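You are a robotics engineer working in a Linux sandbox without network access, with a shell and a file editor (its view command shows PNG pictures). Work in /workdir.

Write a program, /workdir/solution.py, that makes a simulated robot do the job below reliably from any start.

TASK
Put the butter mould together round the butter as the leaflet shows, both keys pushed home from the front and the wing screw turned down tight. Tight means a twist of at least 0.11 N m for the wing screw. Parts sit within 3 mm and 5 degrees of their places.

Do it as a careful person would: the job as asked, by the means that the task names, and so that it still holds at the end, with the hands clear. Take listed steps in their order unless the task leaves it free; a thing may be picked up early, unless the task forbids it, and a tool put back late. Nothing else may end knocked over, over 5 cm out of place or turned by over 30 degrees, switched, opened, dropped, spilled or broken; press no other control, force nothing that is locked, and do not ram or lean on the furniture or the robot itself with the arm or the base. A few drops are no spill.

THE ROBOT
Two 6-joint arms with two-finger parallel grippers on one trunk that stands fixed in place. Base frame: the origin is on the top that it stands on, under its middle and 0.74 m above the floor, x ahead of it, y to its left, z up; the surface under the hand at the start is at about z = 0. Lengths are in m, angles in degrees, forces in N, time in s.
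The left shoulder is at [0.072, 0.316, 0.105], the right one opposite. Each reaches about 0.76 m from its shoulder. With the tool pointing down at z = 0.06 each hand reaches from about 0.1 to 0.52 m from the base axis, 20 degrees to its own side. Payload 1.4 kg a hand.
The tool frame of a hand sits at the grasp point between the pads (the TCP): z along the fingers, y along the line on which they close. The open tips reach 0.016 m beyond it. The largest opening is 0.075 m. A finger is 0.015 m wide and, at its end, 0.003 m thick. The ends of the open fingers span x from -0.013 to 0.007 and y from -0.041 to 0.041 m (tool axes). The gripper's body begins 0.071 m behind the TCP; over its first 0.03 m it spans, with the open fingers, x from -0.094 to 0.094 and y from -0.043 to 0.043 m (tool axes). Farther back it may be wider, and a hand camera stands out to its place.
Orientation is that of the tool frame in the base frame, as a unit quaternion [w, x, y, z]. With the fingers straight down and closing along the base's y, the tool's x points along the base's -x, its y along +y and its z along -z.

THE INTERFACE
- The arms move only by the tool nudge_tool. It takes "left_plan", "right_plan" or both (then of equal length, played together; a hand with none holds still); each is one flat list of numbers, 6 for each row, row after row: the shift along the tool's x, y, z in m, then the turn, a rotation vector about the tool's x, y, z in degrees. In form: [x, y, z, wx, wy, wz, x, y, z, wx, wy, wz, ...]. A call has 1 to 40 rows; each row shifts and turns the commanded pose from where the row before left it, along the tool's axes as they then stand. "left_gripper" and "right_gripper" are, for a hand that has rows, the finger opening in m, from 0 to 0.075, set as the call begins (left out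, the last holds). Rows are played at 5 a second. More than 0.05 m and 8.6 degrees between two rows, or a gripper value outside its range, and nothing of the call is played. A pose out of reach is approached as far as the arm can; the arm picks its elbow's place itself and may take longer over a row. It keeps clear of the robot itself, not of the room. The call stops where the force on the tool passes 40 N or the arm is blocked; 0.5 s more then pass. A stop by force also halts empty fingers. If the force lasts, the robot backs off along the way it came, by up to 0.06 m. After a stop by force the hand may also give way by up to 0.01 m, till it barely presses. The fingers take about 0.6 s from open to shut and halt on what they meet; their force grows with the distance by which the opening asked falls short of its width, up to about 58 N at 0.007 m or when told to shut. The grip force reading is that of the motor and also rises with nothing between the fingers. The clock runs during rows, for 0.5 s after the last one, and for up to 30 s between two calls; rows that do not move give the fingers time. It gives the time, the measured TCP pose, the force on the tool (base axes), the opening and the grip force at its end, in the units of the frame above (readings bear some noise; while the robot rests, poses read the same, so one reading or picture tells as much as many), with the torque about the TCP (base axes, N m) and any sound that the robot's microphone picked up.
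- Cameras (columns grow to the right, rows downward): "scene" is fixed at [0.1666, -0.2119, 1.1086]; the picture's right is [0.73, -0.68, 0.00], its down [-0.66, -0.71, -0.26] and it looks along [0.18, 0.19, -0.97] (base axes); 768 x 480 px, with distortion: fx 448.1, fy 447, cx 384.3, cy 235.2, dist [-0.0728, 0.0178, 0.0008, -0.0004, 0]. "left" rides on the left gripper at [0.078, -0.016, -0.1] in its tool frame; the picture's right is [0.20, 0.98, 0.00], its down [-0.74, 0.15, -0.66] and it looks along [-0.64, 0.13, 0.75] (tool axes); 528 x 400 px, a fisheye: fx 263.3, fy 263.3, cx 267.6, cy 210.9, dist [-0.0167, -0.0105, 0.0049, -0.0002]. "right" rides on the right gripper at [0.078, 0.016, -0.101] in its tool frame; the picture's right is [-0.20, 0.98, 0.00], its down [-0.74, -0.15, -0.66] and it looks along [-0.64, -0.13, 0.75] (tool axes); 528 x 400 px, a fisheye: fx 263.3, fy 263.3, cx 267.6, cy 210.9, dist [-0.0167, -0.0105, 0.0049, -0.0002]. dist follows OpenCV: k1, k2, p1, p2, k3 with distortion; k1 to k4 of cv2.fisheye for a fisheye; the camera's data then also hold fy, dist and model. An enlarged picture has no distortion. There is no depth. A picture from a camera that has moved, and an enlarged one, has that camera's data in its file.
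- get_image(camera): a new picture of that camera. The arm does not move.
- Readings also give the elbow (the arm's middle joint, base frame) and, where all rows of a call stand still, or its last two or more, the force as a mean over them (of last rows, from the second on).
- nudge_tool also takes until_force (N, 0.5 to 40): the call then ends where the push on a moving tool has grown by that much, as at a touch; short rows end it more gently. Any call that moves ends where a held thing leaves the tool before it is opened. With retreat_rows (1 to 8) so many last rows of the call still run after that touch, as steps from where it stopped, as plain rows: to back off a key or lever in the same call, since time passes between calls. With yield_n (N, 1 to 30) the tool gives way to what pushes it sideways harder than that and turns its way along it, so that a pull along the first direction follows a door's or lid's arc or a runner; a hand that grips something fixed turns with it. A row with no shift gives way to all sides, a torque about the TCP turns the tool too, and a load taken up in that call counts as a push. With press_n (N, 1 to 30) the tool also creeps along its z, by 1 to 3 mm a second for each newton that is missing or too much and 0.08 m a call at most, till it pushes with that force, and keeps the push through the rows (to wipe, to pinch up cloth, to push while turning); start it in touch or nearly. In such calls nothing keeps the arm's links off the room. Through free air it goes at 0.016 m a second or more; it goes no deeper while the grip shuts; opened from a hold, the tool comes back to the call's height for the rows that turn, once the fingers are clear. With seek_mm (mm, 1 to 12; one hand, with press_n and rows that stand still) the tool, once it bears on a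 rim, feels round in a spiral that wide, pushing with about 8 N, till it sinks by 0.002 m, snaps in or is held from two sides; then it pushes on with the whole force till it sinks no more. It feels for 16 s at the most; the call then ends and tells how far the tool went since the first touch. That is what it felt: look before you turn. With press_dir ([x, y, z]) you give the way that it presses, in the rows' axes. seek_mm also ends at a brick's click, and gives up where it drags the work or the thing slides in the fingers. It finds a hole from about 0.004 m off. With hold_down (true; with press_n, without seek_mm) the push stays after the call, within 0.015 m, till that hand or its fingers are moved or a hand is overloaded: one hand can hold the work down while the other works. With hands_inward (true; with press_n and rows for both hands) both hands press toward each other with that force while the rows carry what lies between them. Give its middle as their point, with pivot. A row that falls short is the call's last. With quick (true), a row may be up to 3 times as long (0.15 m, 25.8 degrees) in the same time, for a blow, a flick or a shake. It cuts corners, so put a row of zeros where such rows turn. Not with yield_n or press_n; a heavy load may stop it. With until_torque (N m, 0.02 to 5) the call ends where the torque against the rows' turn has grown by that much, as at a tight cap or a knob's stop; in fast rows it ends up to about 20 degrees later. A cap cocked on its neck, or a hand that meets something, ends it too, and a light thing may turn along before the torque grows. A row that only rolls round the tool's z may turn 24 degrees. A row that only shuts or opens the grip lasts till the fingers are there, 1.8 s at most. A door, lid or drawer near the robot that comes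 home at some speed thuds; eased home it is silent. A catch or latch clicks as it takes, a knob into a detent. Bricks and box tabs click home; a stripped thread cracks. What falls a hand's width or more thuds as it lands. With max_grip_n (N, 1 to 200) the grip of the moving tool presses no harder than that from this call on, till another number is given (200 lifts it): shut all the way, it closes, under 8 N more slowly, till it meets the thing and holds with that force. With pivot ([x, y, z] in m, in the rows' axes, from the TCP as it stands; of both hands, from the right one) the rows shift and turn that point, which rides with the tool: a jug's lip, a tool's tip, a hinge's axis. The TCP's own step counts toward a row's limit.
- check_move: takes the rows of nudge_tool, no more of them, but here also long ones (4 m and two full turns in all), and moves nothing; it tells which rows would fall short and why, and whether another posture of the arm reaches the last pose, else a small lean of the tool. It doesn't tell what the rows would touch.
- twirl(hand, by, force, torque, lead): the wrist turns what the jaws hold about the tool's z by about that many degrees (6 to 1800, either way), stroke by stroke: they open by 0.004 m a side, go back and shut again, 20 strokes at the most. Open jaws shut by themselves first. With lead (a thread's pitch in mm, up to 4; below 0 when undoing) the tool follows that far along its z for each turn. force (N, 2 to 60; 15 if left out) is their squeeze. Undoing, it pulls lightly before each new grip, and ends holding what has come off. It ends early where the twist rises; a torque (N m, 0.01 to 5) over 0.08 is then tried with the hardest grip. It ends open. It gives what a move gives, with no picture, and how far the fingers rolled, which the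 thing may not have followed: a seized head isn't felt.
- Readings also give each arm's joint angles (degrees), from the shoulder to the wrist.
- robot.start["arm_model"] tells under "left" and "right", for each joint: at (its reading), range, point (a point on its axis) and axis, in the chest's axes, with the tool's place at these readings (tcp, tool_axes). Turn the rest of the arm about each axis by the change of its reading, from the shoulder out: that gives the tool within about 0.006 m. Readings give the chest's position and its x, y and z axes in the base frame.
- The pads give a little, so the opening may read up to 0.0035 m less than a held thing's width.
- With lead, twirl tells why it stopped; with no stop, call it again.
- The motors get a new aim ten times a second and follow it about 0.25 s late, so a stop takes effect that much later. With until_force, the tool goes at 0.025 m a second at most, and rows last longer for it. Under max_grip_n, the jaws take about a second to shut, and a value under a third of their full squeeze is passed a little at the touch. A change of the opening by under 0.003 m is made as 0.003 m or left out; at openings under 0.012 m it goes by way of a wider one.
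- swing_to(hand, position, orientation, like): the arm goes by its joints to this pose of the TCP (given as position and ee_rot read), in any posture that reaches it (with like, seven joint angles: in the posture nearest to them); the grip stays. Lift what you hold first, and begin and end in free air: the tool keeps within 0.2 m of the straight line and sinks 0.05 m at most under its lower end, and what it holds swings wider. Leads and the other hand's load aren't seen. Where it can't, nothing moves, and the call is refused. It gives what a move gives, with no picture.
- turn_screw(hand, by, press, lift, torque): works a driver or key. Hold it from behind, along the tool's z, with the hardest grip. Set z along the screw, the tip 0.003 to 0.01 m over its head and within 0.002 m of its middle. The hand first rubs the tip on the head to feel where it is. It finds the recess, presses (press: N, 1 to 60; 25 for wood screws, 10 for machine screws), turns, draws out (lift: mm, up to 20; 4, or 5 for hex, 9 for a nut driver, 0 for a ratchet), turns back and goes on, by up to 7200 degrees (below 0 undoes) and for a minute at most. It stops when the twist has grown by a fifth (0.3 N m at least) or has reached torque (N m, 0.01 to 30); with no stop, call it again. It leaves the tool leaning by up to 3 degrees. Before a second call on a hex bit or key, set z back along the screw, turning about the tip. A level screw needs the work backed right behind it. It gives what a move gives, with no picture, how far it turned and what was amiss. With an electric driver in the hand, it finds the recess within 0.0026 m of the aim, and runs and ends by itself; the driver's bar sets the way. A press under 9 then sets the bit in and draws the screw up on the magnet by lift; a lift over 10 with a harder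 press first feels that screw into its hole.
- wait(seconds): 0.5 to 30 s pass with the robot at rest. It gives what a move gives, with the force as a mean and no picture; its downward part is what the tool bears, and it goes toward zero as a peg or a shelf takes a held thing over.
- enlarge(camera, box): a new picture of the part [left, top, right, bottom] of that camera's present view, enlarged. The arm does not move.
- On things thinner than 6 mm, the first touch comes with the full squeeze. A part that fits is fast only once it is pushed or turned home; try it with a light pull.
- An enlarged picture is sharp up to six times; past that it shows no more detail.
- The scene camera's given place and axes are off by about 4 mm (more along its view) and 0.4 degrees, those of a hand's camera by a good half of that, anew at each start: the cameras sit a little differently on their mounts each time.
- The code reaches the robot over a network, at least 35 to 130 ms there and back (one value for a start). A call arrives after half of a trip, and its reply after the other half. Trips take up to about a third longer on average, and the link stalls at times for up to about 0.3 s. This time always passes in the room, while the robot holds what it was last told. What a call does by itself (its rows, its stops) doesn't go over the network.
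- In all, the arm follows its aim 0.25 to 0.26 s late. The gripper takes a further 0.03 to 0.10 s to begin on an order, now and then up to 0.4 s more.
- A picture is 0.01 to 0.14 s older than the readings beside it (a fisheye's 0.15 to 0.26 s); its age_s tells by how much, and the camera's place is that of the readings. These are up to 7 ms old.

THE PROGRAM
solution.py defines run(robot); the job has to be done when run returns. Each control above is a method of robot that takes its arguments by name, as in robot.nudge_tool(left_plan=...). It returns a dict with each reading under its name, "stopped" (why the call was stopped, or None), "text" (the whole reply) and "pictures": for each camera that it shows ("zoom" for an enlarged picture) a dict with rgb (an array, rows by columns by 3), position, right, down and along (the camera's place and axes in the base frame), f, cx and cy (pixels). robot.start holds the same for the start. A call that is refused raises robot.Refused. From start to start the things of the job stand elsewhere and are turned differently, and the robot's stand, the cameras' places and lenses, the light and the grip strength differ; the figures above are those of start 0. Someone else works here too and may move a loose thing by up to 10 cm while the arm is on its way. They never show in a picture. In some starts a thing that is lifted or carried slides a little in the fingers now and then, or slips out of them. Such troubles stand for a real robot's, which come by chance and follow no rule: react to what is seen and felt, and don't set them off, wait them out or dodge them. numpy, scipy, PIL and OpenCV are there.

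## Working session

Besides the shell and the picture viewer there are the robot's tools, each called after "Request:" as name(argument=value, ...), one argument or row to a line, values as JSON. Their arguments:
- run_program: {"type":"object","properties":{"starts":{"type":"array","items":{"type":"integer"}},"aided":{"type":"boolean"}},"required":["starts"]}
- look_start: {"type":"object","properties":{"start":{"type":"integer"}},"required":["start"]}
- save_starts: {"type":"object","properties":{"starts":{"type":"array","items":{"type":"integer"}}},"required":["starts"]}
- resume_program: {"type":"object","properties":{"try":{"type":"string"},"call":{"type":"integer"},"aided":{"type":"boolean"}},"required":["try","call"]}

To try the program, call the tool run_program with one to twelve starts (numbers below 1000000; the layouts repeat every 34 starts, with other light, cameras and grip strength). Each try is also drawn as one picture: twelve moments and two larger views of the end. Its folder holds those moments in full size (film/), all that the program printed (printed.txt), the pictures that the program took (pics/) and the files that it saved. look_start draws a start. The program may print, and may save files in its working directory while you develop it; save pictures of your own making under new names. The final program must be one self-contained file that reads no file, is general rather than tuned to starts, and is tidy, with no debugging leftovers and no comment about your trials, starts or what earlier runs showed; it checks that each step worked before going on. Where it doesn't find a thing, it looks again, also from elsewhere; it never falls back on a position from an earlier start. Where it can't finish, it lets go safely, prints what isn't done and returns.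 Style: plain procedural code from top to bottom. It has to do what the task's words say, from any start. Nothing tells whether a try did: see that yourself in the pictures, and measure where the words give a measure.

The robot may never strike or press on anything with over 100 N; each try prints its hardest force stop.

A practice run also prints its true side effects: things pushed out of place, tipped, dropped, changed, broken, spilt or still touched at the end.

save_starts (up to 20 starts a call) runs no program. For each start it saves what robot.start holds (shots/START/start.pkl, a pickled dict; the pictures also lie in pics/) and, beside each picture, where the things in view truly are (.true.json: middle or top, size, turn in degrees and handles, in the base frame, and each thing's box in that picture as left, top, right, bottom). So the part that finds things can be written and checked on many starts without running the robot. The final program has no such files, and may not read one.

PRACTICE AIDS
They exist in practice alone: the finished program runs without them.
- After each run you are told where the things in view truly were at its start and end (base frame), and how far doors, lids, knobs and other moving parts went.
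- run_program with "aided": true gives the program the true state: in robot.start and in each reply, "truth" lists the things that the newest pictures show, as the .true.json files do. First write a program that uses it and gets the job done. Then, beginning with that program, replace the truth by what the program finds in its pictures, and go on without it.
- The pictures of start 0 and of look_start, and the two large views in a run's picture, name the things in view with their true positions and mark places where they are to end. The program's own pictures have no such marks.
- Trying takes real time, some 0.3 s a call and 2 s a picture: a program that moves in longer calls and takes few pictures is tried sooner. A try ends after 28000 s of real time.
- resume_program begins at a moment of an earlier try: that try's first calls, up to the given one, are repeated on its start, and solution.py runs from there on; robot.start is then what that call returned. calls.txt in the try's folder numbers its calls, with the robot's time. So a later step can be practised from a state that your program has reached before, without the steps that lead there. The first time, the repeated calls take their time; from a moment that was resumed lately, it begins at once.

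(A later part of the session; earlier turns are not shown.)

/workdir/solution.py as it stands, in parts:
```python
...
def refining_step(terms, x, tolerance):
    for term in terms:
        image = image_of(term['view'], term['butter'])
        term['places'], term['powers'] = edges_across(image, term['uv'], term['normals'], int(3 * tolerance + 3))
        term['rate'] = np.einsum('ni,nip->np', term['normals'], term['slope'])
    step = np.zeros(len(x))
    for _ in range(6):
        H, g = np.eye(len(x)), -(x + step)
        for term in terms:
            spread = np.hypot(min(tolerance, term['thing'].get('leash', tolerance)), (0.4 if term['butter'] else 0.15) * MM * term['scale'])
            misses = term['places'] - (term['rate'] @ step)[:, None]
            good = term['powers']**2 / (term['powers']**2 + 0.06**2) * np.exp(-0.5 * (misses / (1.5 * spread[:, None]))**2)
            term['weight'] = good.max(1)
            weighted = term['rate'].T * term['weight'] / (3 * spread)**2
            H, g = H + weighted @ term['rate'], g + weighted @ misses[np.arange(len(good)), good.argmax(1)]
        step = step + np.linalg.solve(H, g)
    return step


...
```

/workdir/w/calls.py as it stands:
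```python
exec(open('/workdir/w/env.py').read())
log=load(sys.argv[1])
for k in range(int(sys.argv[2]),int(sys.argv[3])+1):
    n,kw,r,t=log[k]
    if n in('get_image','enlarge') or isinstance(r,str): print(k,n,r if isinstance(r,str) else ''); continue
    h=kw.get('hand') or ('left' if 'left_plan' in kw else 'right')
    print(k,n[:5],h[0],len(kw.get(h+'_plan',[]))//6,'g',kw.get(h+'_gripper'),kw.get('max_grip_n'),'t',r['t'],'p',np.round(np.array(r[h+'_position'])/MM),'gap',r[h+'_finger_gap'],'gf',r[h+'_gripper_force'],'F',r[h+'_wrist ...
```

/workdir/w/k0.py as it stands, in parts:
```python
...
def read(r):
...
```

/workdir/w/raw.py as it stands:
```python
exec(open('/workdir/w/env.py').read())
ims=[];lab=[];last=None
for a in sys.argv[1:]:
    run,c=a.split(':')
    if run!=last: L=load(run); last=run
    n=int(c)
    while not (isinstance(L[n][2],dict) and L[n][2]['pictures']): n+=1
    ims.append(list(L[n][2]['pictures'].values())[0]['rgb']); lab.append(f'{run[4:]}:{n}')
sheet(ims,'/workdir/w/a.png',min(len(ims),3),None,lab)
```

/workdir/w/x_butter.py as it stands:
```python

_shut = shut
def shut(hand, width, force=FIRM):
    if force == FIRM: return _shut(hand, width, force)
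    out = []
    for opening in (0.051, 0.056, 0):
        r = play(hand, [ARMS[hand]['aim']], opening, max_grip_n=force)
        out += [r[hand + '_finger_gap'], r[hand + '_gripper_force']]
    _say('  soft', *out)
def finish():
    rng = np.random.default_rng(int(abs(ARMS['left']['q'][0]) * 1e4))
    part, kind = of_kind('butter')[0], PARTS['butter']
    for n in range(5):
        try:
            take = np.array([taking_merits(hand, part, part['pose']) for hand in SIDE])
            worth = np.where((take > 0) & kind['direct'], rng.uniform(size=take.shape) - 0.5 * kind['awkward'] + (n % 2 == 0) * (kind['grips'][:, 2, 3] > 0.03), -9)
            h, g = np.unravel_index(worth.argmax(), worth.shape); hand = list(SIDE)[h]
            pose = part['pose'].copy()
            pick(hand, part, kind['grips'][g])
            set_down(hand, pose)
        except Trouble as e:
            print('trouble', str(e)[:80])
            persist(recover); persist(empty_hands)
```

```bash
cd /workdir; python3 w/t92.py 063 | cut -c1-120; grep -h soft runs/063_*/trace.txt | cut -c1-60 | column -c 200
```

```text
063_ 53 r z  5.0 g     9.  0. 32. t  -3 l  0 dt 1.6 first 44.6/12.9 min 42.2 maxF 12.9 dp [-0.  0. -0.]
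063_ 85 l z  5.0 g     0.  0. 23. t  -8 l  0 dt 1.2 first 47.1/6.5 min 47.1 maxF 7.7 dp [-0.  0.  0.]
063_ 48 r z  5.0 g    -9.  0. 32. t  -3 l  0 dt 1.5 first 47.3/6.0 min 47.3 maxF 7.2 dp [ 0. -0.  0.]
063_ 57 r z  5.0 g    13.  0. 31. t  -3 l  0 dt 1.2 first 47.1/7.1 min 47.1 maxF 7.1 dp [0. 0. 0.]
063_ 27 r z  5.0 g    13.  0. 31. t   0 l  0 dt 1.1 first 47.3/6.3 min 47.3 maxF 7.0 dp [0. 0. 0.]
063_ 82 r z  5.0 g    -9.  0. 32. t  -3 l  0 dt 1.2 first 47.3/6.1 min 47.3 maxF 6.9 dp [0. 0. 0.]
063_ 53 r z  5.0 g    -9.  0. 32. t   0 l  0 dt 1.1 first 47.1/6.8 min 47.1 maxF 6.9 dp [ 0. -0.  0.]
063_ 48 r z  5.0 g    -9.  0. 32. t  -3 l  0 dt 1.1 first 47.5/5.7 min 47.3 maxF 6.9 dp [-0.  0.  0.]
063_ 27 r z  5.0 g     0.  0. 28. t  -8 l  0 dt 1.1 first 47.3/6.8 min 47.3 maxF 6.8 dp [0. 0. 0.]
063_ 82 r z  5.0 g -13.   0.  31. t  -3 l  0 dt 1.2 first 47.6/6.7 min 0.0 maxF 6.7 dp [0. 0. 0.]
063_ 59 r z  5.0 g    13.  0. 31. t   0 l  0 dt 1.4 first 47.5/6.6 min 47.5 maxF 6.6 dp [-0. -0. -0.]
063_ 57 r z  5.0 g    13.  0. 31. t   0 l  0 dt 1.4 first 47.5/6.2 min 47.5 maxF 6.6 dp [ 0.  0. -0.]
063_ 85 l z  5.0 g     9.  0. 32. t  -3 l  0 dt 1.2 first 47.4/5.5 min 47.4 maxF 6.5 dp [ 0. -0.  0.]
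063_ 82 r z  5.0 g -13.   0.  31. t  -3 l  0 dt 1.2 first 47.6/5.4 min 47.6 maxF 6.5 dp [0. 0. 0.]
063_ 85 l z  5.0 g    13.  0. 31. t  -3 l  0 dt 1.4 first 47.4/6.3 min 47.4 maxF 6.4 dp [ 0.  0. -1.]
063_ 59 r z  5.0 g     9.  0. 32. t  -3 l  0 dt 1.5 first 47.5/6.1 min 47.5 maxF 6.4 dp [-0.  0. -0.]
063_ 35 r z  5.0 g -13.   0.  31. t   0 l  0 dt 1.2 first 47.3/6.0 min 47.3 maxF 6.4 dp [-0.  0.  3.]
063_ 82 r z  5.0 g     0.  0. 23. t   8 l  0 dt 1.4 first 47.6/6.1 min 47.6 maxF 6.3 dp [-1. -1.  0.]
063_ 57 r z  5.0 g -13.   0.  31. t  -3 l  0 dt 1.4 first 47.5/5.3 min 47.5 maxF 6.1 dp [0. 0. 0.]
063_ 53 r z  5.0 g     0.  0. 23. t   0 l  0 dt 1.1 first 47.4/5.6 min 47.4 maxF 6.1 dp [ 0. -0.  0.]
063_ 35 r z  5.0 g -13.   0.  31. t  -3 l  0 dt 1.4 first 47.6/6.1 min 47.6 maxF 6.1 dp [-0.  0.  0.]
063_ 27 r z  5.0 g     9.  0. 32. t  -3 l  0 dt 1.2 first 47.3/6.1 min 47.3 maxF 6.1 dp [ 0. -0.  0.]
063_ 48 l z  5.0 g     0.  0. 23. t -16 l  0 dt 1.4 first 47.3/6.0 min 47.3 maxF 6.0 dp [-0. -0.  0.]
063_ 27 r z  5.0 g    13.  0. 31. t  -3 l  0 dt 1.4 first 47.6/5.3 min 47.6 maxF 5.7 dp [-0.  0.  0.]
063_ 35 r z  5.0 g -13.   0.  31. t  -3 l  0 dt 1.4 first 47.6/4.8 min 47.6 maxF 5.6 dp [ 0. -0.  0.]
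063_ 82 r z  5.0 g     0.  0. 23. t -16 l  0 dt 1.3 first 47.9/4.8 min 47.6 maxF 5.5 dp [ 0.  0. -0.]
063_ 59 r z  5.0 g     0.  0. 23. t   0 l  0 dt 1.6 first 47.7/5.2 min 47.7 maxF 5.5 dp [-0.  0.  0.]
063_ 57 r z  5.0 g     0.  0. 23. t  -8 l  0 dt 1.3 first 47.5/4.5 min 47.5 maxF 5.5 dp [ 0.  0. -0.]
063_ 53 r z  5.0 g    -9.  0. 32. t   0 l  0 dt 1.3 first 47.7/4.6 min 47.7 maxF 5.5 dp [ 0.  0. -0.]
063_ 48 l z  5.0 g     0.  0. 23. t -16 l  0 dt 1.3 first 47.7/5.0 min 47.7 maxF 5.5 dp [-1.  0. -0.]
063_ 53 r z  5.0 g     0.  0. 23. t   8 l  0 dt 1.1 first 47.7/5.3 min 47.7 maxF 5.4 dp [ 0. -0.  0.]
063_ 85 r z  5.0 g     0.  0. 23. t  -8 l  0 dt 1.1 first 48.0/4.4 min 47.9 maxF 5.3 dp [ 0. -0. -0.]
063_ 48 r z  5.0 g -13.   0.  31. t  -3 l  0 dt 1.4 first 47.9/5.1 min 47.9 maxF 5.2 dp [-0. -0.  0.]
063_ 57 r z  5.0 g     0.  0. 23. t   8 l  0 dt 1.1 first 47.9/4.5 min 47.9 maxF 5.0 dp [-0.  0.  0.]
063_ 59 l z  5.0 g     0.  0. 23. t -16 l  0 dt 1.2 first 47.9/4.0 min 47.7 maxF 4.9 dp [0. 0. 0.]
063_ 35 r z  5.0 g     0.  0. 23. t -16 l  0 dt 1.2 first 47.9/4.6 min 47.9 maxF 4.9 dp [0. 0. 0.]
063_ 59 r z  5.0 g     9.  0. 32. t   0 l  0 dt 1.2 first 47.9/4.6 min 47.9 maxF 4.8 dp [0. 0. 0.]
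063_ 85 l z  5.0 g    13.  0. 31. t   0 l  0 dt 1.2 first 48.0/4.1 min 48.0 maxF 4.4 dp [-0.  0.  0.]
063_ 35 r z  5.0 g     0.  0. 23. t -25 l  0 dt 1.4 first 48.3/3.5 min 48.3 maxF 3.7 dp [-0. -0.  0.]
063_ 27 r z  5.0 g     0.  0. 23. t  25 l  0 dt 1.2 first 48.4/3.3 min 48.4 maxF 3.4 dp [ 0.  1. -0.]bash: column: command not found
```

```bash
cd /workdir; grep -n "'gap'\]" s/[a-y]*.py | cut -c1-190; python3 - <<'E'
s=open('/workdir/w/x_butter.py').read()
s=s.replace("for opening in (0.051, 0.056, 0):","for opening in (0.047,):").replace("range(5)","range(6)")
open('/workdir/w/x_butter.py','w').write(s)
E
./mk; cat w/x_butter.py >> solution.py; python3 -m py_compile solution.py
```

```text
s/f_arm.py:192:    balls = gripper_balls(hand, arm['gap'] if gap is None else gap)
s/f_arm.py:230:    way = route(hand, q, None if opening is None else max(opening, ARMS[hand]['gap']))
s/g_survey.py:20:        arm['load'].update(pose=tool(hand) @ arm['held'], squeezed=min(1, arm['gap'] / 0.05) if arm['load']['kind'] == 'butter' else 1)
s/g_survey.py:22:    grippers = [(gripper_prisms(ARMS[each]['gap']), inv(pose) @ tool(each)) for each in SIDE if each == hand or ARMS[each]['load']]
s/g_survey.py:37:    fingers = [dict(kind='finger', pose=tool(hand) @ np.diag((1, side, 1, 1)) @ shift(y=arm['gap'] / 2)) for side in (-1, 1)]
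s/i_plan.py:108:            merit = merits(hand, stations, gripper_balls(hand, ARMS[hand]['gap'] + 0.007), obstacles(standing()))
s/j_moves.py:8:        before = ARMS[hand]['gap']
s/j_moves.py:10:        if ARMS[hand]['gap'] < width + 0.001 or before - ARMS[hand]['gap'] < 0.0005:
s/j_moves.py:12:    if not width - (0.005 if force == FIRM else 0.007) < ARMS[hand]['gap'] < width + 0.005:
s/j_moves.py:13:        raise Trouble(f"the {hand} fingers shut to {ARMS[hand]['gap'] / MM:.0f} mm on a thing of {width / MM:.0f} mm")
s/k_recover.py:164:            if arm['gap'] < max(arm['grip']['width'] - 0.007, 0.003):
s/k_recover.py:169:                set_fingers(hand, min(0.075, arm['gap'] + 0.012))
```

Request:
run_program(
  starts=[59,35,27,53,48,85,55,57],
)

```text
start 59: the program ran to its end; ended at 268 s after 206 calls; force stops 0; side effects: none; picture: runs/064_start59/film.png
truly, at the start (base frame, m): mould base middle [0.429, 0.193, 0.078], turned -5.0 degrees; pattern block middle [0.251, -0.082, 0.006], turned 179.0 degrees; block of butter middle [0.397, -0.017, 0.021], turned -91.0 degrees; pressing block middle [0.476, -0.181, 0.017], turned 97.0 degrees; long side middle [0.324, 0.455, 0.037], turned -58.0 degrees; end board middle [0.256, 0.412, 0.033], turned -58.0 degrees; wooden key middle [0.279, -0.154, 0.009], turned -86.0 degrees; long side middle [0.358, 0.477, 0.037], turned -58.0 degrees; end board middle [0.29, 0.434, 0.033], turned -58.0 degrees; wooden key middle [0.398, -0.121, 0.009], turned -48.0 degrees; bridge bar middle [0.173, 0.122, 0.008], turned -92.0 degrees; wing screw middle [0.393, 0.499, 0.032], turned -58.0 degrees; drying block middle [0.325, 0.456, 0.01], turned -58.0 degrees; butter slab middle [0.412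, 0.023, 0.003], turned -94.0 degrees; leaflet middle [0.703, -0.013, 0.133], turned -86.0 degrees
truly, at the end (base frame, m): mould base middle [0.429, 0.193, 0.078], turned -5.0 degrees; pattern block middle [0.251, -0.082, 0.006], turned 179.0 degrees; block of butter middle [0.394, -0.017, 0.021], turned -93.0 degrees; pressing block middle [0.476, -0.181, 0.017], turned 97.0 degrees; long side middle [0.324, 0.455, 0.037], turned -58.0 degrees; end board middle [0.256, 0.412, 0.033], turned -58.0 degrees; wooden key middle [0.279, -0.154, 0.009], turned -86.0 degrees; long side middle [0.358, 0.477, 0.037], turned -58.0 degrees; end board middle [0.29, 0.434, 0.033], turned -58.0 degrees; wooden key middle [0.398, -0.121, 0.009], turned -48.0 degrees; bridge bar middle [0.173, 0.122, 0.008], turned -92.0 degrees; wing screw middle [0.393, 0.499, 0.032], turned -58.0 degrees; drying block middle [0.325, 0.456, 0.01], turned -58.0 degrees
calls 207 real s 336 cpu 26 rss 425

start 35: the program ran to its end; ended at 265 s after 210 calls; force stops 0; side effects: none; picture: runs/064_start35/film.png
truly, at the start (base frame, m): mould base middle [0.418, 0.166, 0.078], turned -81.0 degrees; pattern block middle [0.217, -0.008, 0.006], turned 123.0 degrees; block of butter middle [0.484, -0.076, 0.021], turned -95.0 degrees; pressing block middle [0.401, -0.253, 0.017], turned 21.0 degrees; long side middle [0.395, 0.463, 0.037], turned -93.0 degrees; end board middle [0.316, 0.467, 0.033], turned -93.0 degrees; wooden key middle [0.275, -0.137, 0.009], turned -126.0 degrees; long side middle [0.435, 0.46, 0.037], turned -93.0 degrees; end board middle [0.355, 0.465, 0.033], turned -93.0 degrees; wooden key middle [0.276, -0.322, 0.009], turned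 69.0 degrees; bridge bar middle [0.578, 0.242, 0.008], turned 77.0 degrees; wing screw middle [0.477, 0.458, 0.032], turned -93.0 degrees; drying block middle [0.397, 0.463, 0.01], turned -93.0 degrees; butter slab middle [0.484, -0.076, 0.003], turned -95.0 degrees; leaflet middle [0.67, -0.143, 0.133], turned -90.0 degrees
truly, at the end (base frame, m): mould base middle [0.418, 0.166, 0.078], turned -81.0 degrees; pattern block middle [0.217, -0.008, 0.006], turned 123.0 degrees; block of butter middle [0.487, -0.067, 0.021], turned -96.0 degrees; pressing block middle [0.401, -0.253, 0.017], turned 21.0 degrees; long side middle [0.395, 0.463, 0.037], turned -93.0 degrees; end board middle [0.316, 0.467, 0.033], turned -93.0 degrees; wooden key middle [0.275, -0.137, 0.009], turned -126.0 degrees; long side middle [0.435, 0.46, 0.037], turned -93.0 degrees; end board middle [0.355, 0.465, 0.033], turned -93.0 degrees; wooden key middle [0.276, -0.322, 0.009], turned 69.0 degrees; bridge bar middle [0.578, 0.242, 0.008], turned 77.0 degrees; wing screw middle [0.477, 0.458, 0.032], turned -93.0 degrees; drying block middle [0.397, 0.463, 0.01], turned -93.0 degrees
calls 211 real s 326 cpu 22 rss 419

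start 27: the program ran to its end; ended at 225 s after 189 calls; force stops 0; side effects: none; picture: runs/064_start27/film.png
truly, at the start (base frame, m): mould base middle [0.44, 0.121, 0.078], turned -91.0 degrees; pattern block middle [0.166, -0.081, 0.006], turned -30.0 degrees; block of butter middle [0.365, -0.172, 0.021], turned -29.0 degrees; pressing block middle [0.532, -0.07, 0.017], turned -162.0 degrees; long side middle [0.43, 0.418, 0.037], turned -115.0 degrees; end board middle [0.357, 0.452, 0.033], turned -115.0 degrees; wooden key middle [0.163, -0.205, 0.009], turned 5.0 degrees; long side middle [0.466, 0.401, 0.037], turned -115.0 degrees; end board middle [0.394, 0.435, 0.033], turned -115.0 degrees; wooden key middle [0.389, -0.286, 0.009], turned 164.0 degrees; bridge bar middle [0.199, 0.135, 0.008], turned 167.0 degrees; wing screw middle [0.504, 0.383, 0.032], turned -115.0 degrees; drying block middle [0.431, 0.417, 0.01], turned -115.0 degrees; butter slab middle [0.38, -0.126, 0.003], turned -124.0 degrees; leaflet middle [0.712, -0.189, 0.133], turned -89.0 degrees
truly, at the end (base frame, m): mould base middle [0.44, 0.121, 0.078], turned -91.0 degrees; pattern block middle [0.166, -0.081, 0.006], turned -30.0 degrees; block of butter middle [0.365, -0.176, 0.021], turned -29.0 degrees; pressing block middle [0.532, -0.07, 0.017], turned -162.0 degrees; long side middle [0.43, 0.418, 0.037], turned -115.0 degrees; end board middle [0.357, 0.452, 0.033], turned -115.0 degrees; wooden key middle [0.163, -0.205, 0.009], turned 5.0 degrees; long side middle [0.466, 0.401, 0.037], turned -115.0 degrees; end board middle [0.394, 0.435, 0.033], turned -115.0 degrees; wooden key middle [0.389, -0.286, 0.009], turned 164.0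 degrees; bridge bar middle [0.199, 0.135, 0.008], turned 167.0 degrees; wing screw middle [0.504, 0.383, 0.032], turned -115.0 degrees; drying block middle [0.431, 0.417, 0.01], turned -115.0 degrees; butter slab middle [0.38, -0.126, 0.003], turned -124.0 degrees
calls 190 real s 297 cpu 22 rss 433

start 53: the program ran to its end; ended at 402 s after 267 calls; force stops 0; side effects: mould butter broken; picture: runs/064_start53/film.png
truly, at the start (base frame, m): mould base middle [0.461, 0.206, 0.078], turned 5.0 degrees; pattern block middle [0.495, -0.071, 0.006], turned -85.0 degrees; block of butter middle [0.415, -0.13, 0.021], turned 90.0 degrees; pressing block middle [0.479, -0.233, 0.017], turned 171.0 degrees; long side middle [0.4, 0.443, 0.037], turned -115.0 degrees; end board middle [0.328, 0.477, 0.033], turned -115.0 degrees; wooden key middle [0.369, -0.219, 0.009], turned 121.0 degrees; long side middle [0.436, 0.426, 0.037], turned -115.0 degrees; end board middle [0.364, 0.46, 0.033], turned -115.0 degrees; wooden key middle [0.25, -0.235, 0.009], turned -178.0 degrees; bridge bar middle [0.177, 0.006, 0.008], turned 53.0 degrees; wing screw middle [0.474, 0.409, 0.032], turned -115.0 degrees; drying block middle [0.401, 0.443, 0.01], turned -115.0 degrees; butter slab middle [0.406, -0.081, 0.003], turned -93.0 degrees; leaflet middle [0.709, -0.11, 0.133], turned -85.0 degrees
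truly, at the end (base frame, m): mould base middle [0.461, 0.206, 0.078], turned 5.0 degrees; pattern block middle [0.495, -0.071, 0.006], turned -85.0 degrees; block of butter middle [0.44, -0.135, 0.021], turned 88.0 degrees; pressing block middle [0.479, -0.233, 0.017], turned 171.0 degrees; long side middle [0.4, 0.443, 0.037], turned -115.0 degrees; end board middle [0.328, 0.477, 0.033], turned -115.0 degrees; wooden key middle [0.369, -0.219, 0.009], turned 121.0 degrees; long side middle [0.436, 0.426, 0.037], turned -115.0 degrees; end board middle [0.364, 0.46, 0.033], turned -115.0 degrees; wooden key middle [0.194, -0.239, 0.009], turned -158.0 degrees; bridge bar middle [0.177, 0.006, 0.008], turned 53.0 degrees; wing screw middle [0.474, 0.409, 0.032], turned -115.0 degrees; drying block middle [0.401, 0.443, 0.01], turned -115.0 degrees; butter slab middle [0.414, -0.083, 0.003], turned -90.0 degrees
trouble the right arm stopped: stopped in row 1 (right hand): the held thing left the to
trouble the butter is not in the fingers as it was taken
trouble the butter is not where it was
trouble the right arm stopped: stopped in row 3 (right hand): the held thing left the to
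trouble the butter is not where it was
trouble the butter is not where it was
calls 268 real s 537 cpu 140 rss 426

start 48: the program ran to its end; ended at 276 s after 257 calls; force stops 0; side effects: mould butter broken; picture: runs/064_start48/film.png
truly, at the start (base frame, m): mould base middle [0.464, 0.195, 0.078], turned 20.0 degrees; pattern block middle [0.274, -0.072, 0.006], turned -87.0 degrees; block of butter middle [0.408, -0.049, 0.021], turned -100.0 degrees; pressing block middle [0.414, -0.252, 0.017], turned -153.0 degrees; long side middle [0.343, 0.457, 0.037], turned -99.0 degrees; end board middle [0.264, 0.469, 0.033], turned -99.0 degrees; wooden key middle [0.276, -0.199, 0.009], turned 161.0 degrees; long side middle [0.383, 0.451, 0.037], turned -99.0 degrees; end board middle [0.304, 0.463, 0.033], turned -99.0 degrees; wooden key middle [0.342, -0.335, 0.009], turned 63.0 degrees; bridge bar middle [0.19, 0.1, 0.008], turned 43.0 degrees; wing screw middle [0.424, 0.445, 0.032], turned -99.0 degrees; drying block middle [0.345, 0.457, 0.01], turned -99.0 degrees; leaflet middle [0.625, -0.229, 0.133], turned -99.0 degrees; butter slab middle [0.408, -0.049, 0.003], turned -100.0 degrees
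truly, at the end (base frame, m): mould base middle [0.464, 0.195, 0.078], turned 20.0 degrees; pattern block middle [0.274, -0.072, 0.006], turned -87.0 degrees; block of butter middle [0.418, -0.052, 0.021], turned -102.0 degrees; pressing block middle [0.414, -0.252, 0.017], turned -153.0 degrees; long side middle [0.343, 0.457, 0.037], turned -99.0 degrees; end board middle [0.264, 0.469, 0.033], turned -99.0 degrees; wooden key middle [0.276, -0.199, 0.009], turned 161.0 degrees; long side middle [0.383, 0.451, 0.037], turned -99.0 degrees; end board middle [0.304, 0.463, 0.033], turned -99.0 degrees; wooden key middle [0.342, -0.335, 0.009], turned 63.0 degrees; bridge bar middle [0.19, 0.1, 0.008], turned 43.0 degrees; wing screw middle [0.424, 0.445, 0.032], turned -99.0 degrees; drying block middle [0.345, 0.457, 0.01], turned -99.0 degrees; butter slab middle [0.402, -0.047, 0.003], turned -100.0 degrees
trouble the right arm stopped: stopped in row 3 (right hand): the held thing left the to
trouble the butter is not in the fingers as it was taken
trouble the butter is not in the fingers as it was taken
trouble the butter is not in the fingers as it was taken
trouble the butter is not in the fingers as it was taken
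trouble the butter is not in the fingers as it was taken
calls 258 real s 340 cpu 31 rss 426

start 85: the program ran to its end; ended at 297 s after 240 calls; force stops 0; side effects: none; picture: runs/064_start85/film.png
truly, at the start (base frame, m): mould base middle [0.393, 0.189, 0.078], turned 87.0 degrees; pattern block middle [0.194, 0.049, 0.006], turned -66.0 degrees; block of butter middle [0.397, -0.047, 0.021], turned 44.0 degrees; pressing block middle [0.495, -0.008, 0.017], turned 84.0 degrees; long side middle [0.368, 0.475, 0.037], turned -85.0 degrees; end board middle [0.288, 0.468, 0.033], turned -85.0 degrees; wooden key middle [0.222, -0.07, 0.009], turned -63.0 degrees; long side middle [0.407, 0.478, 0.037], turned -85.0 degrees; end board middle [0.328, 0.471, 0.033], turned -85.0 degrees; wooden key middle [0.286, -0.232, 0.009], turned -121.0 degrees; bridge bar middle [0.171, 0.244, 0.008], turned 92.0 degrees; wing screw middle [0.476, 0.551, 0.027], turned 175.0 degrees; drying block middle [0.369, 0.475, 0.01], turned -85.0 degrees; butter slab middle [0.38, -0.037, 0.003], turned -91.0 degrees; leaflet middle [0.656, -0.001, 0.133], turned -95.0 degrees
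truly, at the end (base frame, m): mould base middle [0.393, 0.189, 0.078], turned 87.0 degrees; pattern block middle [0.194, 0.049, 0.006], turned -66.0 degrees; block of butter middle [0.399, -0.046, 0.021], turned 44.0 degrees; pressing block middle [0.495, -0.008, 0.017], turned 84.0 degrees; long side middle [0.368, 0.475, 0.037], turned -85.0 degrees; end board middle [0.288, 0.468, 0.033], turned -85.0 degrees; wooden key middle [0.222, -0.07, 0.009], turned -63.0 degrees; long side middle [0.407, 0.478, 0.037], turned -85.0 degrees; end board middle [0.328, 0.471, 0.033], turned -85.0 degrees; wooden key middle [0.286, -0.232, 0.009], turned -121.0 degrees; bridge bar middle [0.171, 0.244, 0.008], turned 92.0 degrees; wing screw middle [0.476, 0.551, 0.027], turned 175.0 degrees; drying block middle [0.369, 0.475, 0.01], turned -85.0 degrees; butter slab middle [0.385, -0.043, 0.003], turned -92.0 degrees
calls 241 real s 369 cpu 29 rss 429

start 55: the program ran to its end; ended at 1347 s after 708 calls; force stops 0; side effects: mould butter broken; picture: runs/064_start55/film.png
truly, at the start (base frame, m): mould base middle [0.425, 0.203, 0.078], turned 179.0 degrees; pattern block middle [0.19, 0.315, 0.006], turned -120.0 degrees; block of butter middle [0.405, 0.015, 0.021], turned -90.0 degrees; pressing block middle [0.532, 0.065, 0.017], turned -144.0 degrees; long side middle [0.352, 0.549, 0.037], turned -107.0 degrees; end board middle [0.275, 0.573, 0.033], turned -107.0 degrees; wooden key middle [0.306, 0.046, 0.009], turned 80.0 degrees; long side middle [0.39, 0.537, 0.037], turned -107.0 degrees; end board middle [0.314, 0.561, 0.033], turned -107.0 degrees; wooden key middle [0.336, -0.151, 0.009], turned 103.0 degrees; bridge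 bar middle [0.561, 0.374, 0.008], turned 178.0 degrees; wing screw middle [0.43, 0.524, 0.032], turned -107.0 degrees; drying block middle [0.353, 0.548, 0.01], turned -107.0 degrees; butter slab middle [0.405, 0.015, 0.003], turned -90.0 degrees; leaflet middle [0.716, -0.063, 0.133], turned -89.0 degrees
truly, at the end (base frame, m): mould base middle [0.425, 0.203, 0.078], turned 179.0 degrees; pattern block middle [0.19, 0.315, 0.006], turned -120.0 degrees; block of butter middle [0.404, 0.012, 0.02], turned -90.0 degrees; pressing block middle [0.532, 0.065, 0.017], turned -144.0 degrees; long side middle [0.352, 0.549, 0.037], turned -107.0 degrees; end board middle [0.275, 0.573, 0.033], turned -107.0 degrees; wooden key middle [0.306, 0.046, 0.009], turned 80.0 degrees; long side middle [0.39, 0.537, 0.037], turned -107.0 degrees; end board middle [0.314, 0.561, 0.033], turned -107.0 degrees; wooden key middle [0.336, -0.151, 0.009], turned 103.0 degrees; bridge bar middle [0.561, 0.374, 0.008], turned 178.0 degrees; wing screw middle [0.43, 0.524, 0.032], turned -107.0 degrees; drying block middle [0.353, 0.548, 0.01], turned -107.0 degrees
trouble the left arm stopped: stopped in row 1 (left hand): the held thing left the tool
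trouble the butter is not in the fingers as it was taken
trouble the butter is not where it was
Stopped because the butter cannot be found. Not done: pattern block, butter, back side, front side, first end board, second end board, pressing block, bridge bar, first key, second key, wing screw, tightening the wing screw.
calls 709 real s 1450 cpu 323 rss 434

start 57: the program ran to its end; ended at 247 s after 209 calls; force stops 0; side effects: none; picture: runs/064_start57/film.png
truly, at the start (base frame, m): mould base middle [0.426, -0.151, 0.078], turned 89.0 degrees; pattern block middle [0.099, -0.449, 0.006], turned -149.0 degrees; block of butter middle [0.333, -0.378, 0.021], turned -88.0 degrees; pressing block middle [0.458, -0.493, 0.017], turned -5.0 degrees; long side middle [0.362, 0.12, 0.037], turned -83.0 degrees; end board middle [0.282, 0.11, 0.033], turned -83.0 degrees; wooden key middle [0.231, -0.484, 0.009], turned -64.0 degrees; long side middle [0.401, 0.125, 0.037], turned -83.0 degrees; end board middle [0.322, 0.115, 0.033], turned -83.0 degrees; wooden key middle [0.29, -0.561, 0.009], turned -64.0 degrees; bridge bar middle [0.218, -0.133, 0.008], turned -136.0 degrees; wing screw middle [0.443, 0.13, 0.032], turned -83.0 degrees; butter slab middle [0.333, -0.378, 0.003], turned -88.0 degrees; drying block middle [0.363, 0.12, 0.01], turned -83.0 degrees; leaflet middle [0.658, -0.345, 0.133], turned -81.0 degrees
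truly, at the end (base frame, m): mould base middle [0.426, -0.151, 0.078], turned 89.0 degrees; pattern block middle [0.099, -0.449, 0.006], turned -149.0 degrees; block of butter middle [0.323, -0.382, 0.021], turned -89.0 degrees; pressing block middle [0.458, -0.493, 0.017], turned -5.0 degrees; long side middle [0.362, 0.12, 0.037], turned -83.0 degrees; end board middle [0.282, 0.11, 0.033], turned -83.0 degrees; wooden key middle [0.231, -0.484, 0.009], turned -64.0 degrees; long side middle [0.401, 0.125, 0.037], turned -83.0 degrees; end board middle [0.322, 0.115, 0.033], turned -83.0 degrees; wooden key middle [0.29, -0.561, 0.009], turned -64.0 degrees; bridge bar middle [0.218, -0.133, 0.008], turned -136.0 degrees; wing screw middle [0.443, 0.13, 0.032], turned -83.0 degrees; butter slab middle [0.323, -0.38, 0.003], turned -88.0 degrees; drying block middle [0.363, 0.12, 0.01], turned -83.0 degrees
trouble the right arm stopped: stopped in row 3 (right hand): the held thing left the to
calls 210 real s 330 cpu 26 rss 418
```

```bash
cd /workdir; python3 w/t92.py 064 | cut -c1-95
```

```text
064_ 57 r z  5.0 g     0.  0. 23. t   8 l  0 dt 2.2 first 48.6/2.8 min 46.4 maxF 10.7 dp [ 0. -
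064_ 85 l z  5.0 g     9.  0. 32. t   0 l  0 dt 2.4 first 47.7/5.5 min 47.7 maxF 6.3 dp [-1. -1
064_ 35 r z  5.0 g     0.  0. 23. t  25 l  0 dt 2.4 first 47.9/5.0 min 47.6 maxF 5.5 dp [-0.  0
064_ 57 r z  5.0 g -13.   0.  31. t   0 l  0 dt 2.4 first 47.9/4.9 min 47.9 maxF 5.1 dp [-1.  1
064_ 35 r z  5.0 g     0.  0. 23. t  -8 l  0 dt 2.4 first 47.9/4.8 min 47.9 maxF 5.1 dp [-1. -1
064_ 59 l z  5.0 g -13.   0.  31. t   0 l  0 dt 2.5 first 47.9/4.5 min 47.9 maxF 5.0 dp [-1. -1
064_ 57 r z  5.0 g    13.  0. 31. t  -3 l  0 dt 2.4 first 47.9/5.0 min 47.9 maxF 5.0 dp [-0. -1
064_ 27 r z  5.0 g    13.  0. 31. t   0 l  0 dt 2.2 first 47.8/4.1 min 47.8 maxF 5.0 dp [ 0. -0
064_ 35 r z  5.0 g -13.   0.  31. t  -3 l  0 dt 2.4 first 47.9/4.9 min 47.9 maxF 4.9 dp [ 0. -0
064_ 59 l z  5.0 g -13.   0.  31. t   0 l  0 dt 2.2 first 47.9/4.4 min 47.9 maxF 4.8 dp [-1. -0
064_ 57 r z  5.0 g     9.  0. 32. t  -3 l  0 dt 2.2 first 47.9/4.4 min 47.9 maxF 4.8 dp [-1. -1
064_ 57 r z  5.0 g     0.  0. 28. t   8 l  0 dt 2.4 first 47.9/4.4 min 47.9 maxF 4.8 dp [ 0.  0
064_ 85 r z  5.0 g     0.  0. 23. t -16 l  0 dt 2.4 first 47.9/4.1 min 47.9 maxF 4.7 dp [ 0. -0
064_ 35 r z  5.0 g     0.  0. 28. t -35 l  0 dt 2.4 first 47.9/4.4 min 47.9 maxF 4.7 dp [ 0.  0
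064_ 27 r z  5.0 g     0.  0. 23. t   0 l  0 dt 2.4 first 47.8/4.2 min 47.8 maxF 4.7 dp [-0. -1
064_ 59 l z  5.0 g -13.   0.  31. t  -3 l  0 dt 2.4 first 47.7/4.6 min 47.7 maxF 4.6 dp [-0. -0
064_ 27 r z  5.0 g    13.  0. 31. t  -3 l  0 dt 2.1 first 48.1/3.8 min 48.1 maxF 4.6 dp [ 0. -1
064_ 59 r z  5.0 g     0.  0. 23. t -25 l  0 dt 2.4 first 47.7/4.2 min 47.7 maxF 4.5 dp [ 1. -1
064_ 85 l z  5.0 g     9.  0. 32. t  -3 l  0 dt 2.4 first 48.1/4.2 min 48.1 maxF 4.2 dp [ 0. -3
064_ 53 r z 16.2 g     0.  0. 28. t  16 l  0 dt 2.0 first 48.0/4.2 min 47.4 maxF 4.2 dp [ 2. -3
064_ 27 r z  5.0 g     0.  0. 23. t  25 l  0 dt 2.2 first 48.1/3.5 min 48.1 maxF 4.1 dp [ 0. -1
064_ 59 l z  5.0 g    -9.  0. 32. t  -3 l  0 dt 2.2 first 48.4/3.2 min 48.4 maxF 3.6 dp [-0. -1
064_ 85 l z  5.0 g     0.  0. 23. t  -8 l  0 dt 2.2 first 48.6/2.5 min 48.4 maxF 3.3 dp [ 1. -1
064_ 57 r z  5.0 g     0.  0. 23. t  -8 l  0 dt 2.2 first 48.3/3.2 min 48.3 maxF 3.3 dp [ 0.  0
064_ 59 r z  5.0 g     0.  0. 28. t   0 l  0 dt 2.2 first 48.4/2.9 min 48.4 maxF 3.2 dp [-0. -0
064_ 35 r z  5.0 g -13.   0.  31. t  -3 l  0 dt 2.2 first 48.6/2.6 min 48.6 maxF 3.2 dp [-1. -1
064_ 27 r z  5.0 g     9.  0. 32. t   0 l  0 dt 2.2 first 48.4/3.2 min 48.4 maxF 3.2 dp [-1. -1
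064_ 27 r z  5.0 g     0.  0. 23. t  16 l  0 dt 2.0 first 48.4/2.1 min 48.4 maxF 3.2 dp [ 0. -0
064_ 85 l z  5.0 g     9.  0. 32. t   0 l  0 dt 2.0 first 48.4/2.1 min 48.4 maxF 3.0 dp [-1. -1
064_ 85 l z  5.0 g     0.  0. 23. t   8 l  0 dt 1.9 first 48.4/2.8 min 48.4 maxF 3.0 dp [ 0. -0
064_ 48 r z  5.0 g     9.  0. 32. t  -3 l  0 dt 2.0 first 48.4/2.8 min 48.4 maxF 2.8 dp [-0. -0
064_ 35 r z  5.0 g     0.  0. 23. t  16 l  0 dt 2.4 first 48.6/2.3 min 48.6 maxF 2.7 dp [-1.  0
064_ 48 r z  5.0 g     9.  0. 32. t   0 l  0 dt 2.6 first 47.0/1.2 min 47.0 maxF 1.2 dp [ 3. -1
064_ 48 r z  5.0 g     0.  0. 23. t -25 l  0 dt 2.2 first 45.7/1.1 min 45.7 maxF 1.1 dp [ 1.  1
064_ 55 r z  5.0 g     0.  0. 23. t -25 l  0 dt 2.4 first 45.6/0.5 min 0.0 maxF 0.5 dp [1. 2. 0
064_ 55 l z  5.0 g    -9.  0. 32. t  -3 l  0 dt 3.0 first 46.4/0.2 min 0.0 maxF 0.2 dp [-1. -1.
064_ 53 r z  5.0 g     9.  0. 32. t  -3 l  0 dt 3.0 first 46.5/0.1 min 0.0 maxF 0.1 dp [ 0.  0.
064_ 53 r z  5.0 g     0.  0. 28. t   0 l  0 dt 2.9 first 47.1/0.9 min 0.0 maxF 0.9 dp [-1. -1.
064_ 48 r z  5.0 g    13.  0. 31. t  -3 l  0 dt 2.1 first 45.5/0.4 min 0.0 maxF 0.4 dp [ 1. -1.
064_ 48 r z  5.0 g     9.  0. 32. t  -3 l  0 dt 2.1 first 47.7/0.9 min 0.0 maxF 0.9 dp [-1. -0.
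064_ 48 r z  5.0 g     9.  0. 32. t   0 l  0 dt 2.0 first 47.9/0.0 min 0.0 maxF 0.4 dp [-1.  0.
```

```bash
cd /workdir; grep -v "look" runs/064_start55/trace.txt | cut -c1-130 | sed -n 5,22p; grep -v "look" runs/064_start48/trace.txt | cut -c1-130 | sed -n 5,18p; grep -v "look" runs/064_start53/trace.txt | cut -c1-130 | sed -n 5,18p; python3 w/calls.py 064_start55 44 66;  python3 w/calls.py 064_start48 46 66
```

```text
  38 pick left butter (413.1,13.1,5.0,-90.6) grip [-9.  0. 32.] tilt -3 lean 0  up [0. 0. 1.]
  55 STOPPED stopped in row 1 (left hand): the held thing left the tool; the commanded pose is now the measured one
  56 STOPPED stopped (left hand): the held thing left the tool; the commanded pose is now the measured one
  56 TROUBLE play the left arm stopped: stopped in row 1 (left hand): the held thing left the tool; the commanded pose is now the 
  56 STEP recover
  58 pick right butter (412.0,13.4,5.0,-91.0) grip [ 0.  0. 23.] tilt -25 lean 0  up [0. 0. 1.]
  84   soft 0.0456 0.5
  89 TROUBLE pick the butter is not in the fingers as it was taken
  89 STEP recover+
  91 set_down (412.5,12.9,5.0,149.6) 0
 104   opened 71
 104 pick right butter (406.3,12.5,5.0,149.5) grip [ 9.  0. 32.] tilt 0 lean 0  up [0. 0. 1.]
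 112 TROUBLE pick the butter is not where it was
 112 STEP recover++
 114 found_at_home False
 128   fallen_near butter [396.  -1.  25.] 0.13 (406.7,8.3,0.5,88.9) [ 0.   -0.01  1.  ] m0.78/144 gain 0.32
 144   fallen_near butter [407.   8.  17.] 0.07 None
 144 search butter
  38 pick right butter (402.6,-47.0,5.0,-99.4) grip [ 9.  0. 32.] tilt -3 lean 0  up [0. 0. 1.]
  53   soft 0.0484 2.8
  54 STOPPED stopped in row 3 (right hand): the held thing left the tool; the commanded pose is now the measured one
  55 TROUBLE play the right arm stopped: stopped in row 3 (right hand): the held thing left the tool; the commanded pose is now th
  55 STEP recover
  57 set_down (401.9,-47.2,5.0,-98.5) 0
  66   opened 72
  66 pick right butter (401.9,-50.6,5.0,-99.2) grip [13.  0. 31.] tilt -3 lean 0  up [0. 0. 1.]
  88   soft 0.0455 0.4
  93 TROUBLE pick the butter is not in the fingers as it was taken
  93 STEP recover+
  95 set_down (401.9,-50.6,5.0,-99.2) 0
 104   opened 71
 104 pick right butter (402.5,-51.4,5.0,-99.4) grip [ 9.  0. 32.] tilt -3 lean 0  up [0. 0. 1.]
  38 pick right butter (421.6,-131.7,5.0,89.7) grip [ 9.  0. 32.] tilt -3 lean 0  up [0. 0. 1.]
  50 STOPPED stopped in row 1 (right hand): the held thing left the tool; the commanded pose is now the measured one
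  51 STOPPED stopped (right hand): the held thing left the tool; the commanded pose is now the measured one
  51 TROUBLE play the right arm stopped: stopped in row 1 (right hand): the held thing left the tool; the commanded pose is now th
  51 STEP recover
  53 pick right butter (422.8,-132.5,5.0,90.0) grip [ 0.  0. 28.] tilt 0 lean 0  up [0. 0. 1.]
  84   soft 0.0471 0.9
  89 TROUBLE pick the butter is not in the fingers as it was taken
  89 STEP recover+
  91 set_down (409.6,-111.3,5.0,86.6) 0
 104   opened 72
 104 pick right butter (409.7,-112.5,5.0,86.8) grip [-9.  0. 32.] tilt -3 lean 0  up [0. 0. 1.]
 112 TROUBLE pick the butter is not where it was
 112 STEP recover++
44 enlarge 
45 nudge l 7 g None None t 70.0 p [406.  32.  55.] gap 0.0722 gf 0.0 F [-3.1, 1.8, 0.6] 
46 get_image 
47 enlarge 
48 nudge l 7 g None None t 72.3 p [407.  31.  59.] gap 0.0722 gf 0.0 F [0.9, 0.3, 1.5] 
49 get_image 
50 enlarge 
51 nudge l 7 g None None t 74.8 p [406.  31.  58.] gap 0.0722 gf 0.1 F [1.3, 0.6, 2.1] 
52 get_image 
53 enlarge 
54 nudge l 4 g None None t 76.7 p [405.  31.  35.] gap 0.0722 gf 0.0 F [4.8, -4.1, 2.4] 
55 nudge l 1 g 0.047 4 t 79.7 p [405.  30.  34.] gap 0.0464 gf 0.2 F [0.5, -0.1, -0.5] stopped in row 1 (left hand)=the held thing left the tool; the commanded pose is now the measured one stopped in row 1 (left hand): the held thing left the tool; the comman
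56 swing l 0 g None None t 80.4 p [405.  30.  34.] gap 0.0464 gf 0.2 F [1.3, -1.2, -0.3] stopped (left hand)=the held thing left the tool; the commanded pose is now the measured one stopped (left hand): the held thing left the tool; the commanded pose 
57 nudge l 1 g 0.058399999999999994 None t 81.2 p [405.  30.  34.] gap 0.0585 gf 0.0 F [0.4, -0.1, -0.2] 
58 nudge l 11 g None None t 84.0 p [405.  27. 192.] gap 0.0585 gf 0.1 F [6.9, -5.5, 3.5] 
59 swing l 0 g None None t 84.8 p [405.  28. 193.] gap 0.0585 gf 0.0 F [4.5, -4.2, 1.2] 
60 nudge l 17 g None None t 88.8 p [216. 374. 239.] gap 0.0585 gf 0.1 F [1.4, -1.8, -0.4] 
61 swing r 0 g None None t 89.6 p [ 220. -373.  241.] gap 0.0749 gf 0.1 F [0.0, -1.2, -0.1] 
62 nudge r 23 g 0.07200000000000001 None t 95.0 p [407.  14. 106.] gap 0.0722 gf 0.1 F [9.9, 8.1, 2.5] 
63 get_image 
64 enlarge 
65 get_image 
66 enlarge 
46 nudge r 7 g None None t 72.0 p [406. -56.  58.] gap 0.072 gf 0.1 F [-2.1, 0.1, 1.1] 
47 get_image 
48 enlarge 
49 nudge r 7 g None None t 74.4 p [405. -57.  56.] gap 0.072 gf 0.1 F [-1.7, -0.2, 1.6] 
50 get_image 
51 enlarge 
52 nudge r 4 g None None t 76.2 p [405. -57.  33.] gap 0.072 gf 0.0 F [-1.5, -0.2, 1.7] 
53 nudge r 1 g 0.047 4 t 78.2 p [405. -58.  31.] gap 0.0484 gf 2.8 F [0.5, 0.4, 2.6] 
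54 nudge r 3 g None None t 80.3 p [403. -57.  38.] gap 0.047 gf 0.0 F [1.5, 0.5, -0.5] stopped in row 3 (right hand)=the held thing left the tool; the commanded pose is now the measured one stopped in row 3 (right hand): the held thing left the tool; the comma
55 swing r 0 g None None t 81.1 p [403. -57.  38.] gap 0.047 gf 0.1 F [1.5, 1.4, 0.3] 
56 nudge r 3 g None None t 82.3 p [403. -57.  38.] gap 0.047 gf 0.0 F [2.5, 0.5, -0.3] 
57 nudge r 10 g None None t 84.9 p [405. -56. 196.] gap 0.047 gf 0.0 F [-1.7, -2.3, -3.0] 
58 swing r 0 g None None t 85.8 p [405. -56. 196.] gap 0.047 gf 0.0 F [0.6, 0.4, -1.8] 
59 nudge r 10 g None None t 88.3 p [402. -54.  67.] gap 0.047 gf 0.0 F [-0.8, -1.4, 0.2] 
60 get_image 
61 enlarge 
62 nudge r 7 g None None t 90.8 p [404. -52.  78.] gap 0.047 gf 0.1 F [4.7, 4.0, 1.5] 
63 nudge r 5 g None None t 92.4 p [404. -53.  66.] gap 0.047 gf 0.1 F [9.8, 8.3, 2.4] 
64 nudge r 1 g 0.07200000000000001 None t 93.3 p [404. -53.  66.] gap 0.0718 gf 0.0 F [5.8, 4.9, 1.3] 
65 nudge r 4 g None None t 94.7 p [404. -53.  89.] gap 0.0718 gf 0.0 F [-7.2, -6.2, -2.6] 
66 nudge r 3 g None None t 96.0 p [404. -53. 126.] gap 0.0718 gf 0.0 F [4.5, 2.6, 0.8] 
```

```bash
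cd /workdir; python3 w/raw.py 064_start55:53 064_start55:64 064_start55:83 064_start48:51 064_start48:61 064_start48:86 2>&1 | tail -3; python3 w/calls.py 064_start55 78 88 | cut -c1-120
```

```text
78 get_image 
79 enlarge 
80 nudge r 7 g None None t 105.5 p [407.  24.  51.] gap 0.0722 gf 0.2 F [-0.4, 0.8, 1.6] 
81 get_image 
82 enlarge 
83 nudge r 6 g None None t 107.8 p [404.  22.  24.] gap 0.0718 gf 0.1 F [2.8, 2.1, 5.9] 
84 nudge r 1 g 0.047 4 t 110.2 p [405.  24.  24.] gap 0.0456 gf 0.5 F [2.5, 1.5, 5.2] 
85 nudge r 3 g None None t 111.4 p [404.  23.  28.] gap 0.0456 gf 0.0 F [1.7, 2.3, -0.7] 
86 nudge r 4 g None None t 112.8 p [404.  23.  42.] gap 0.0456 gf 0.0 F [-1.0, -0.8, -3.0] 
87 nudge r 3 g None None t 113.9 p [406.  24.  82.] gap 0.0456 gf 0.0 F [-8.1, -5.5, -4.2] 
88 get_image 
```

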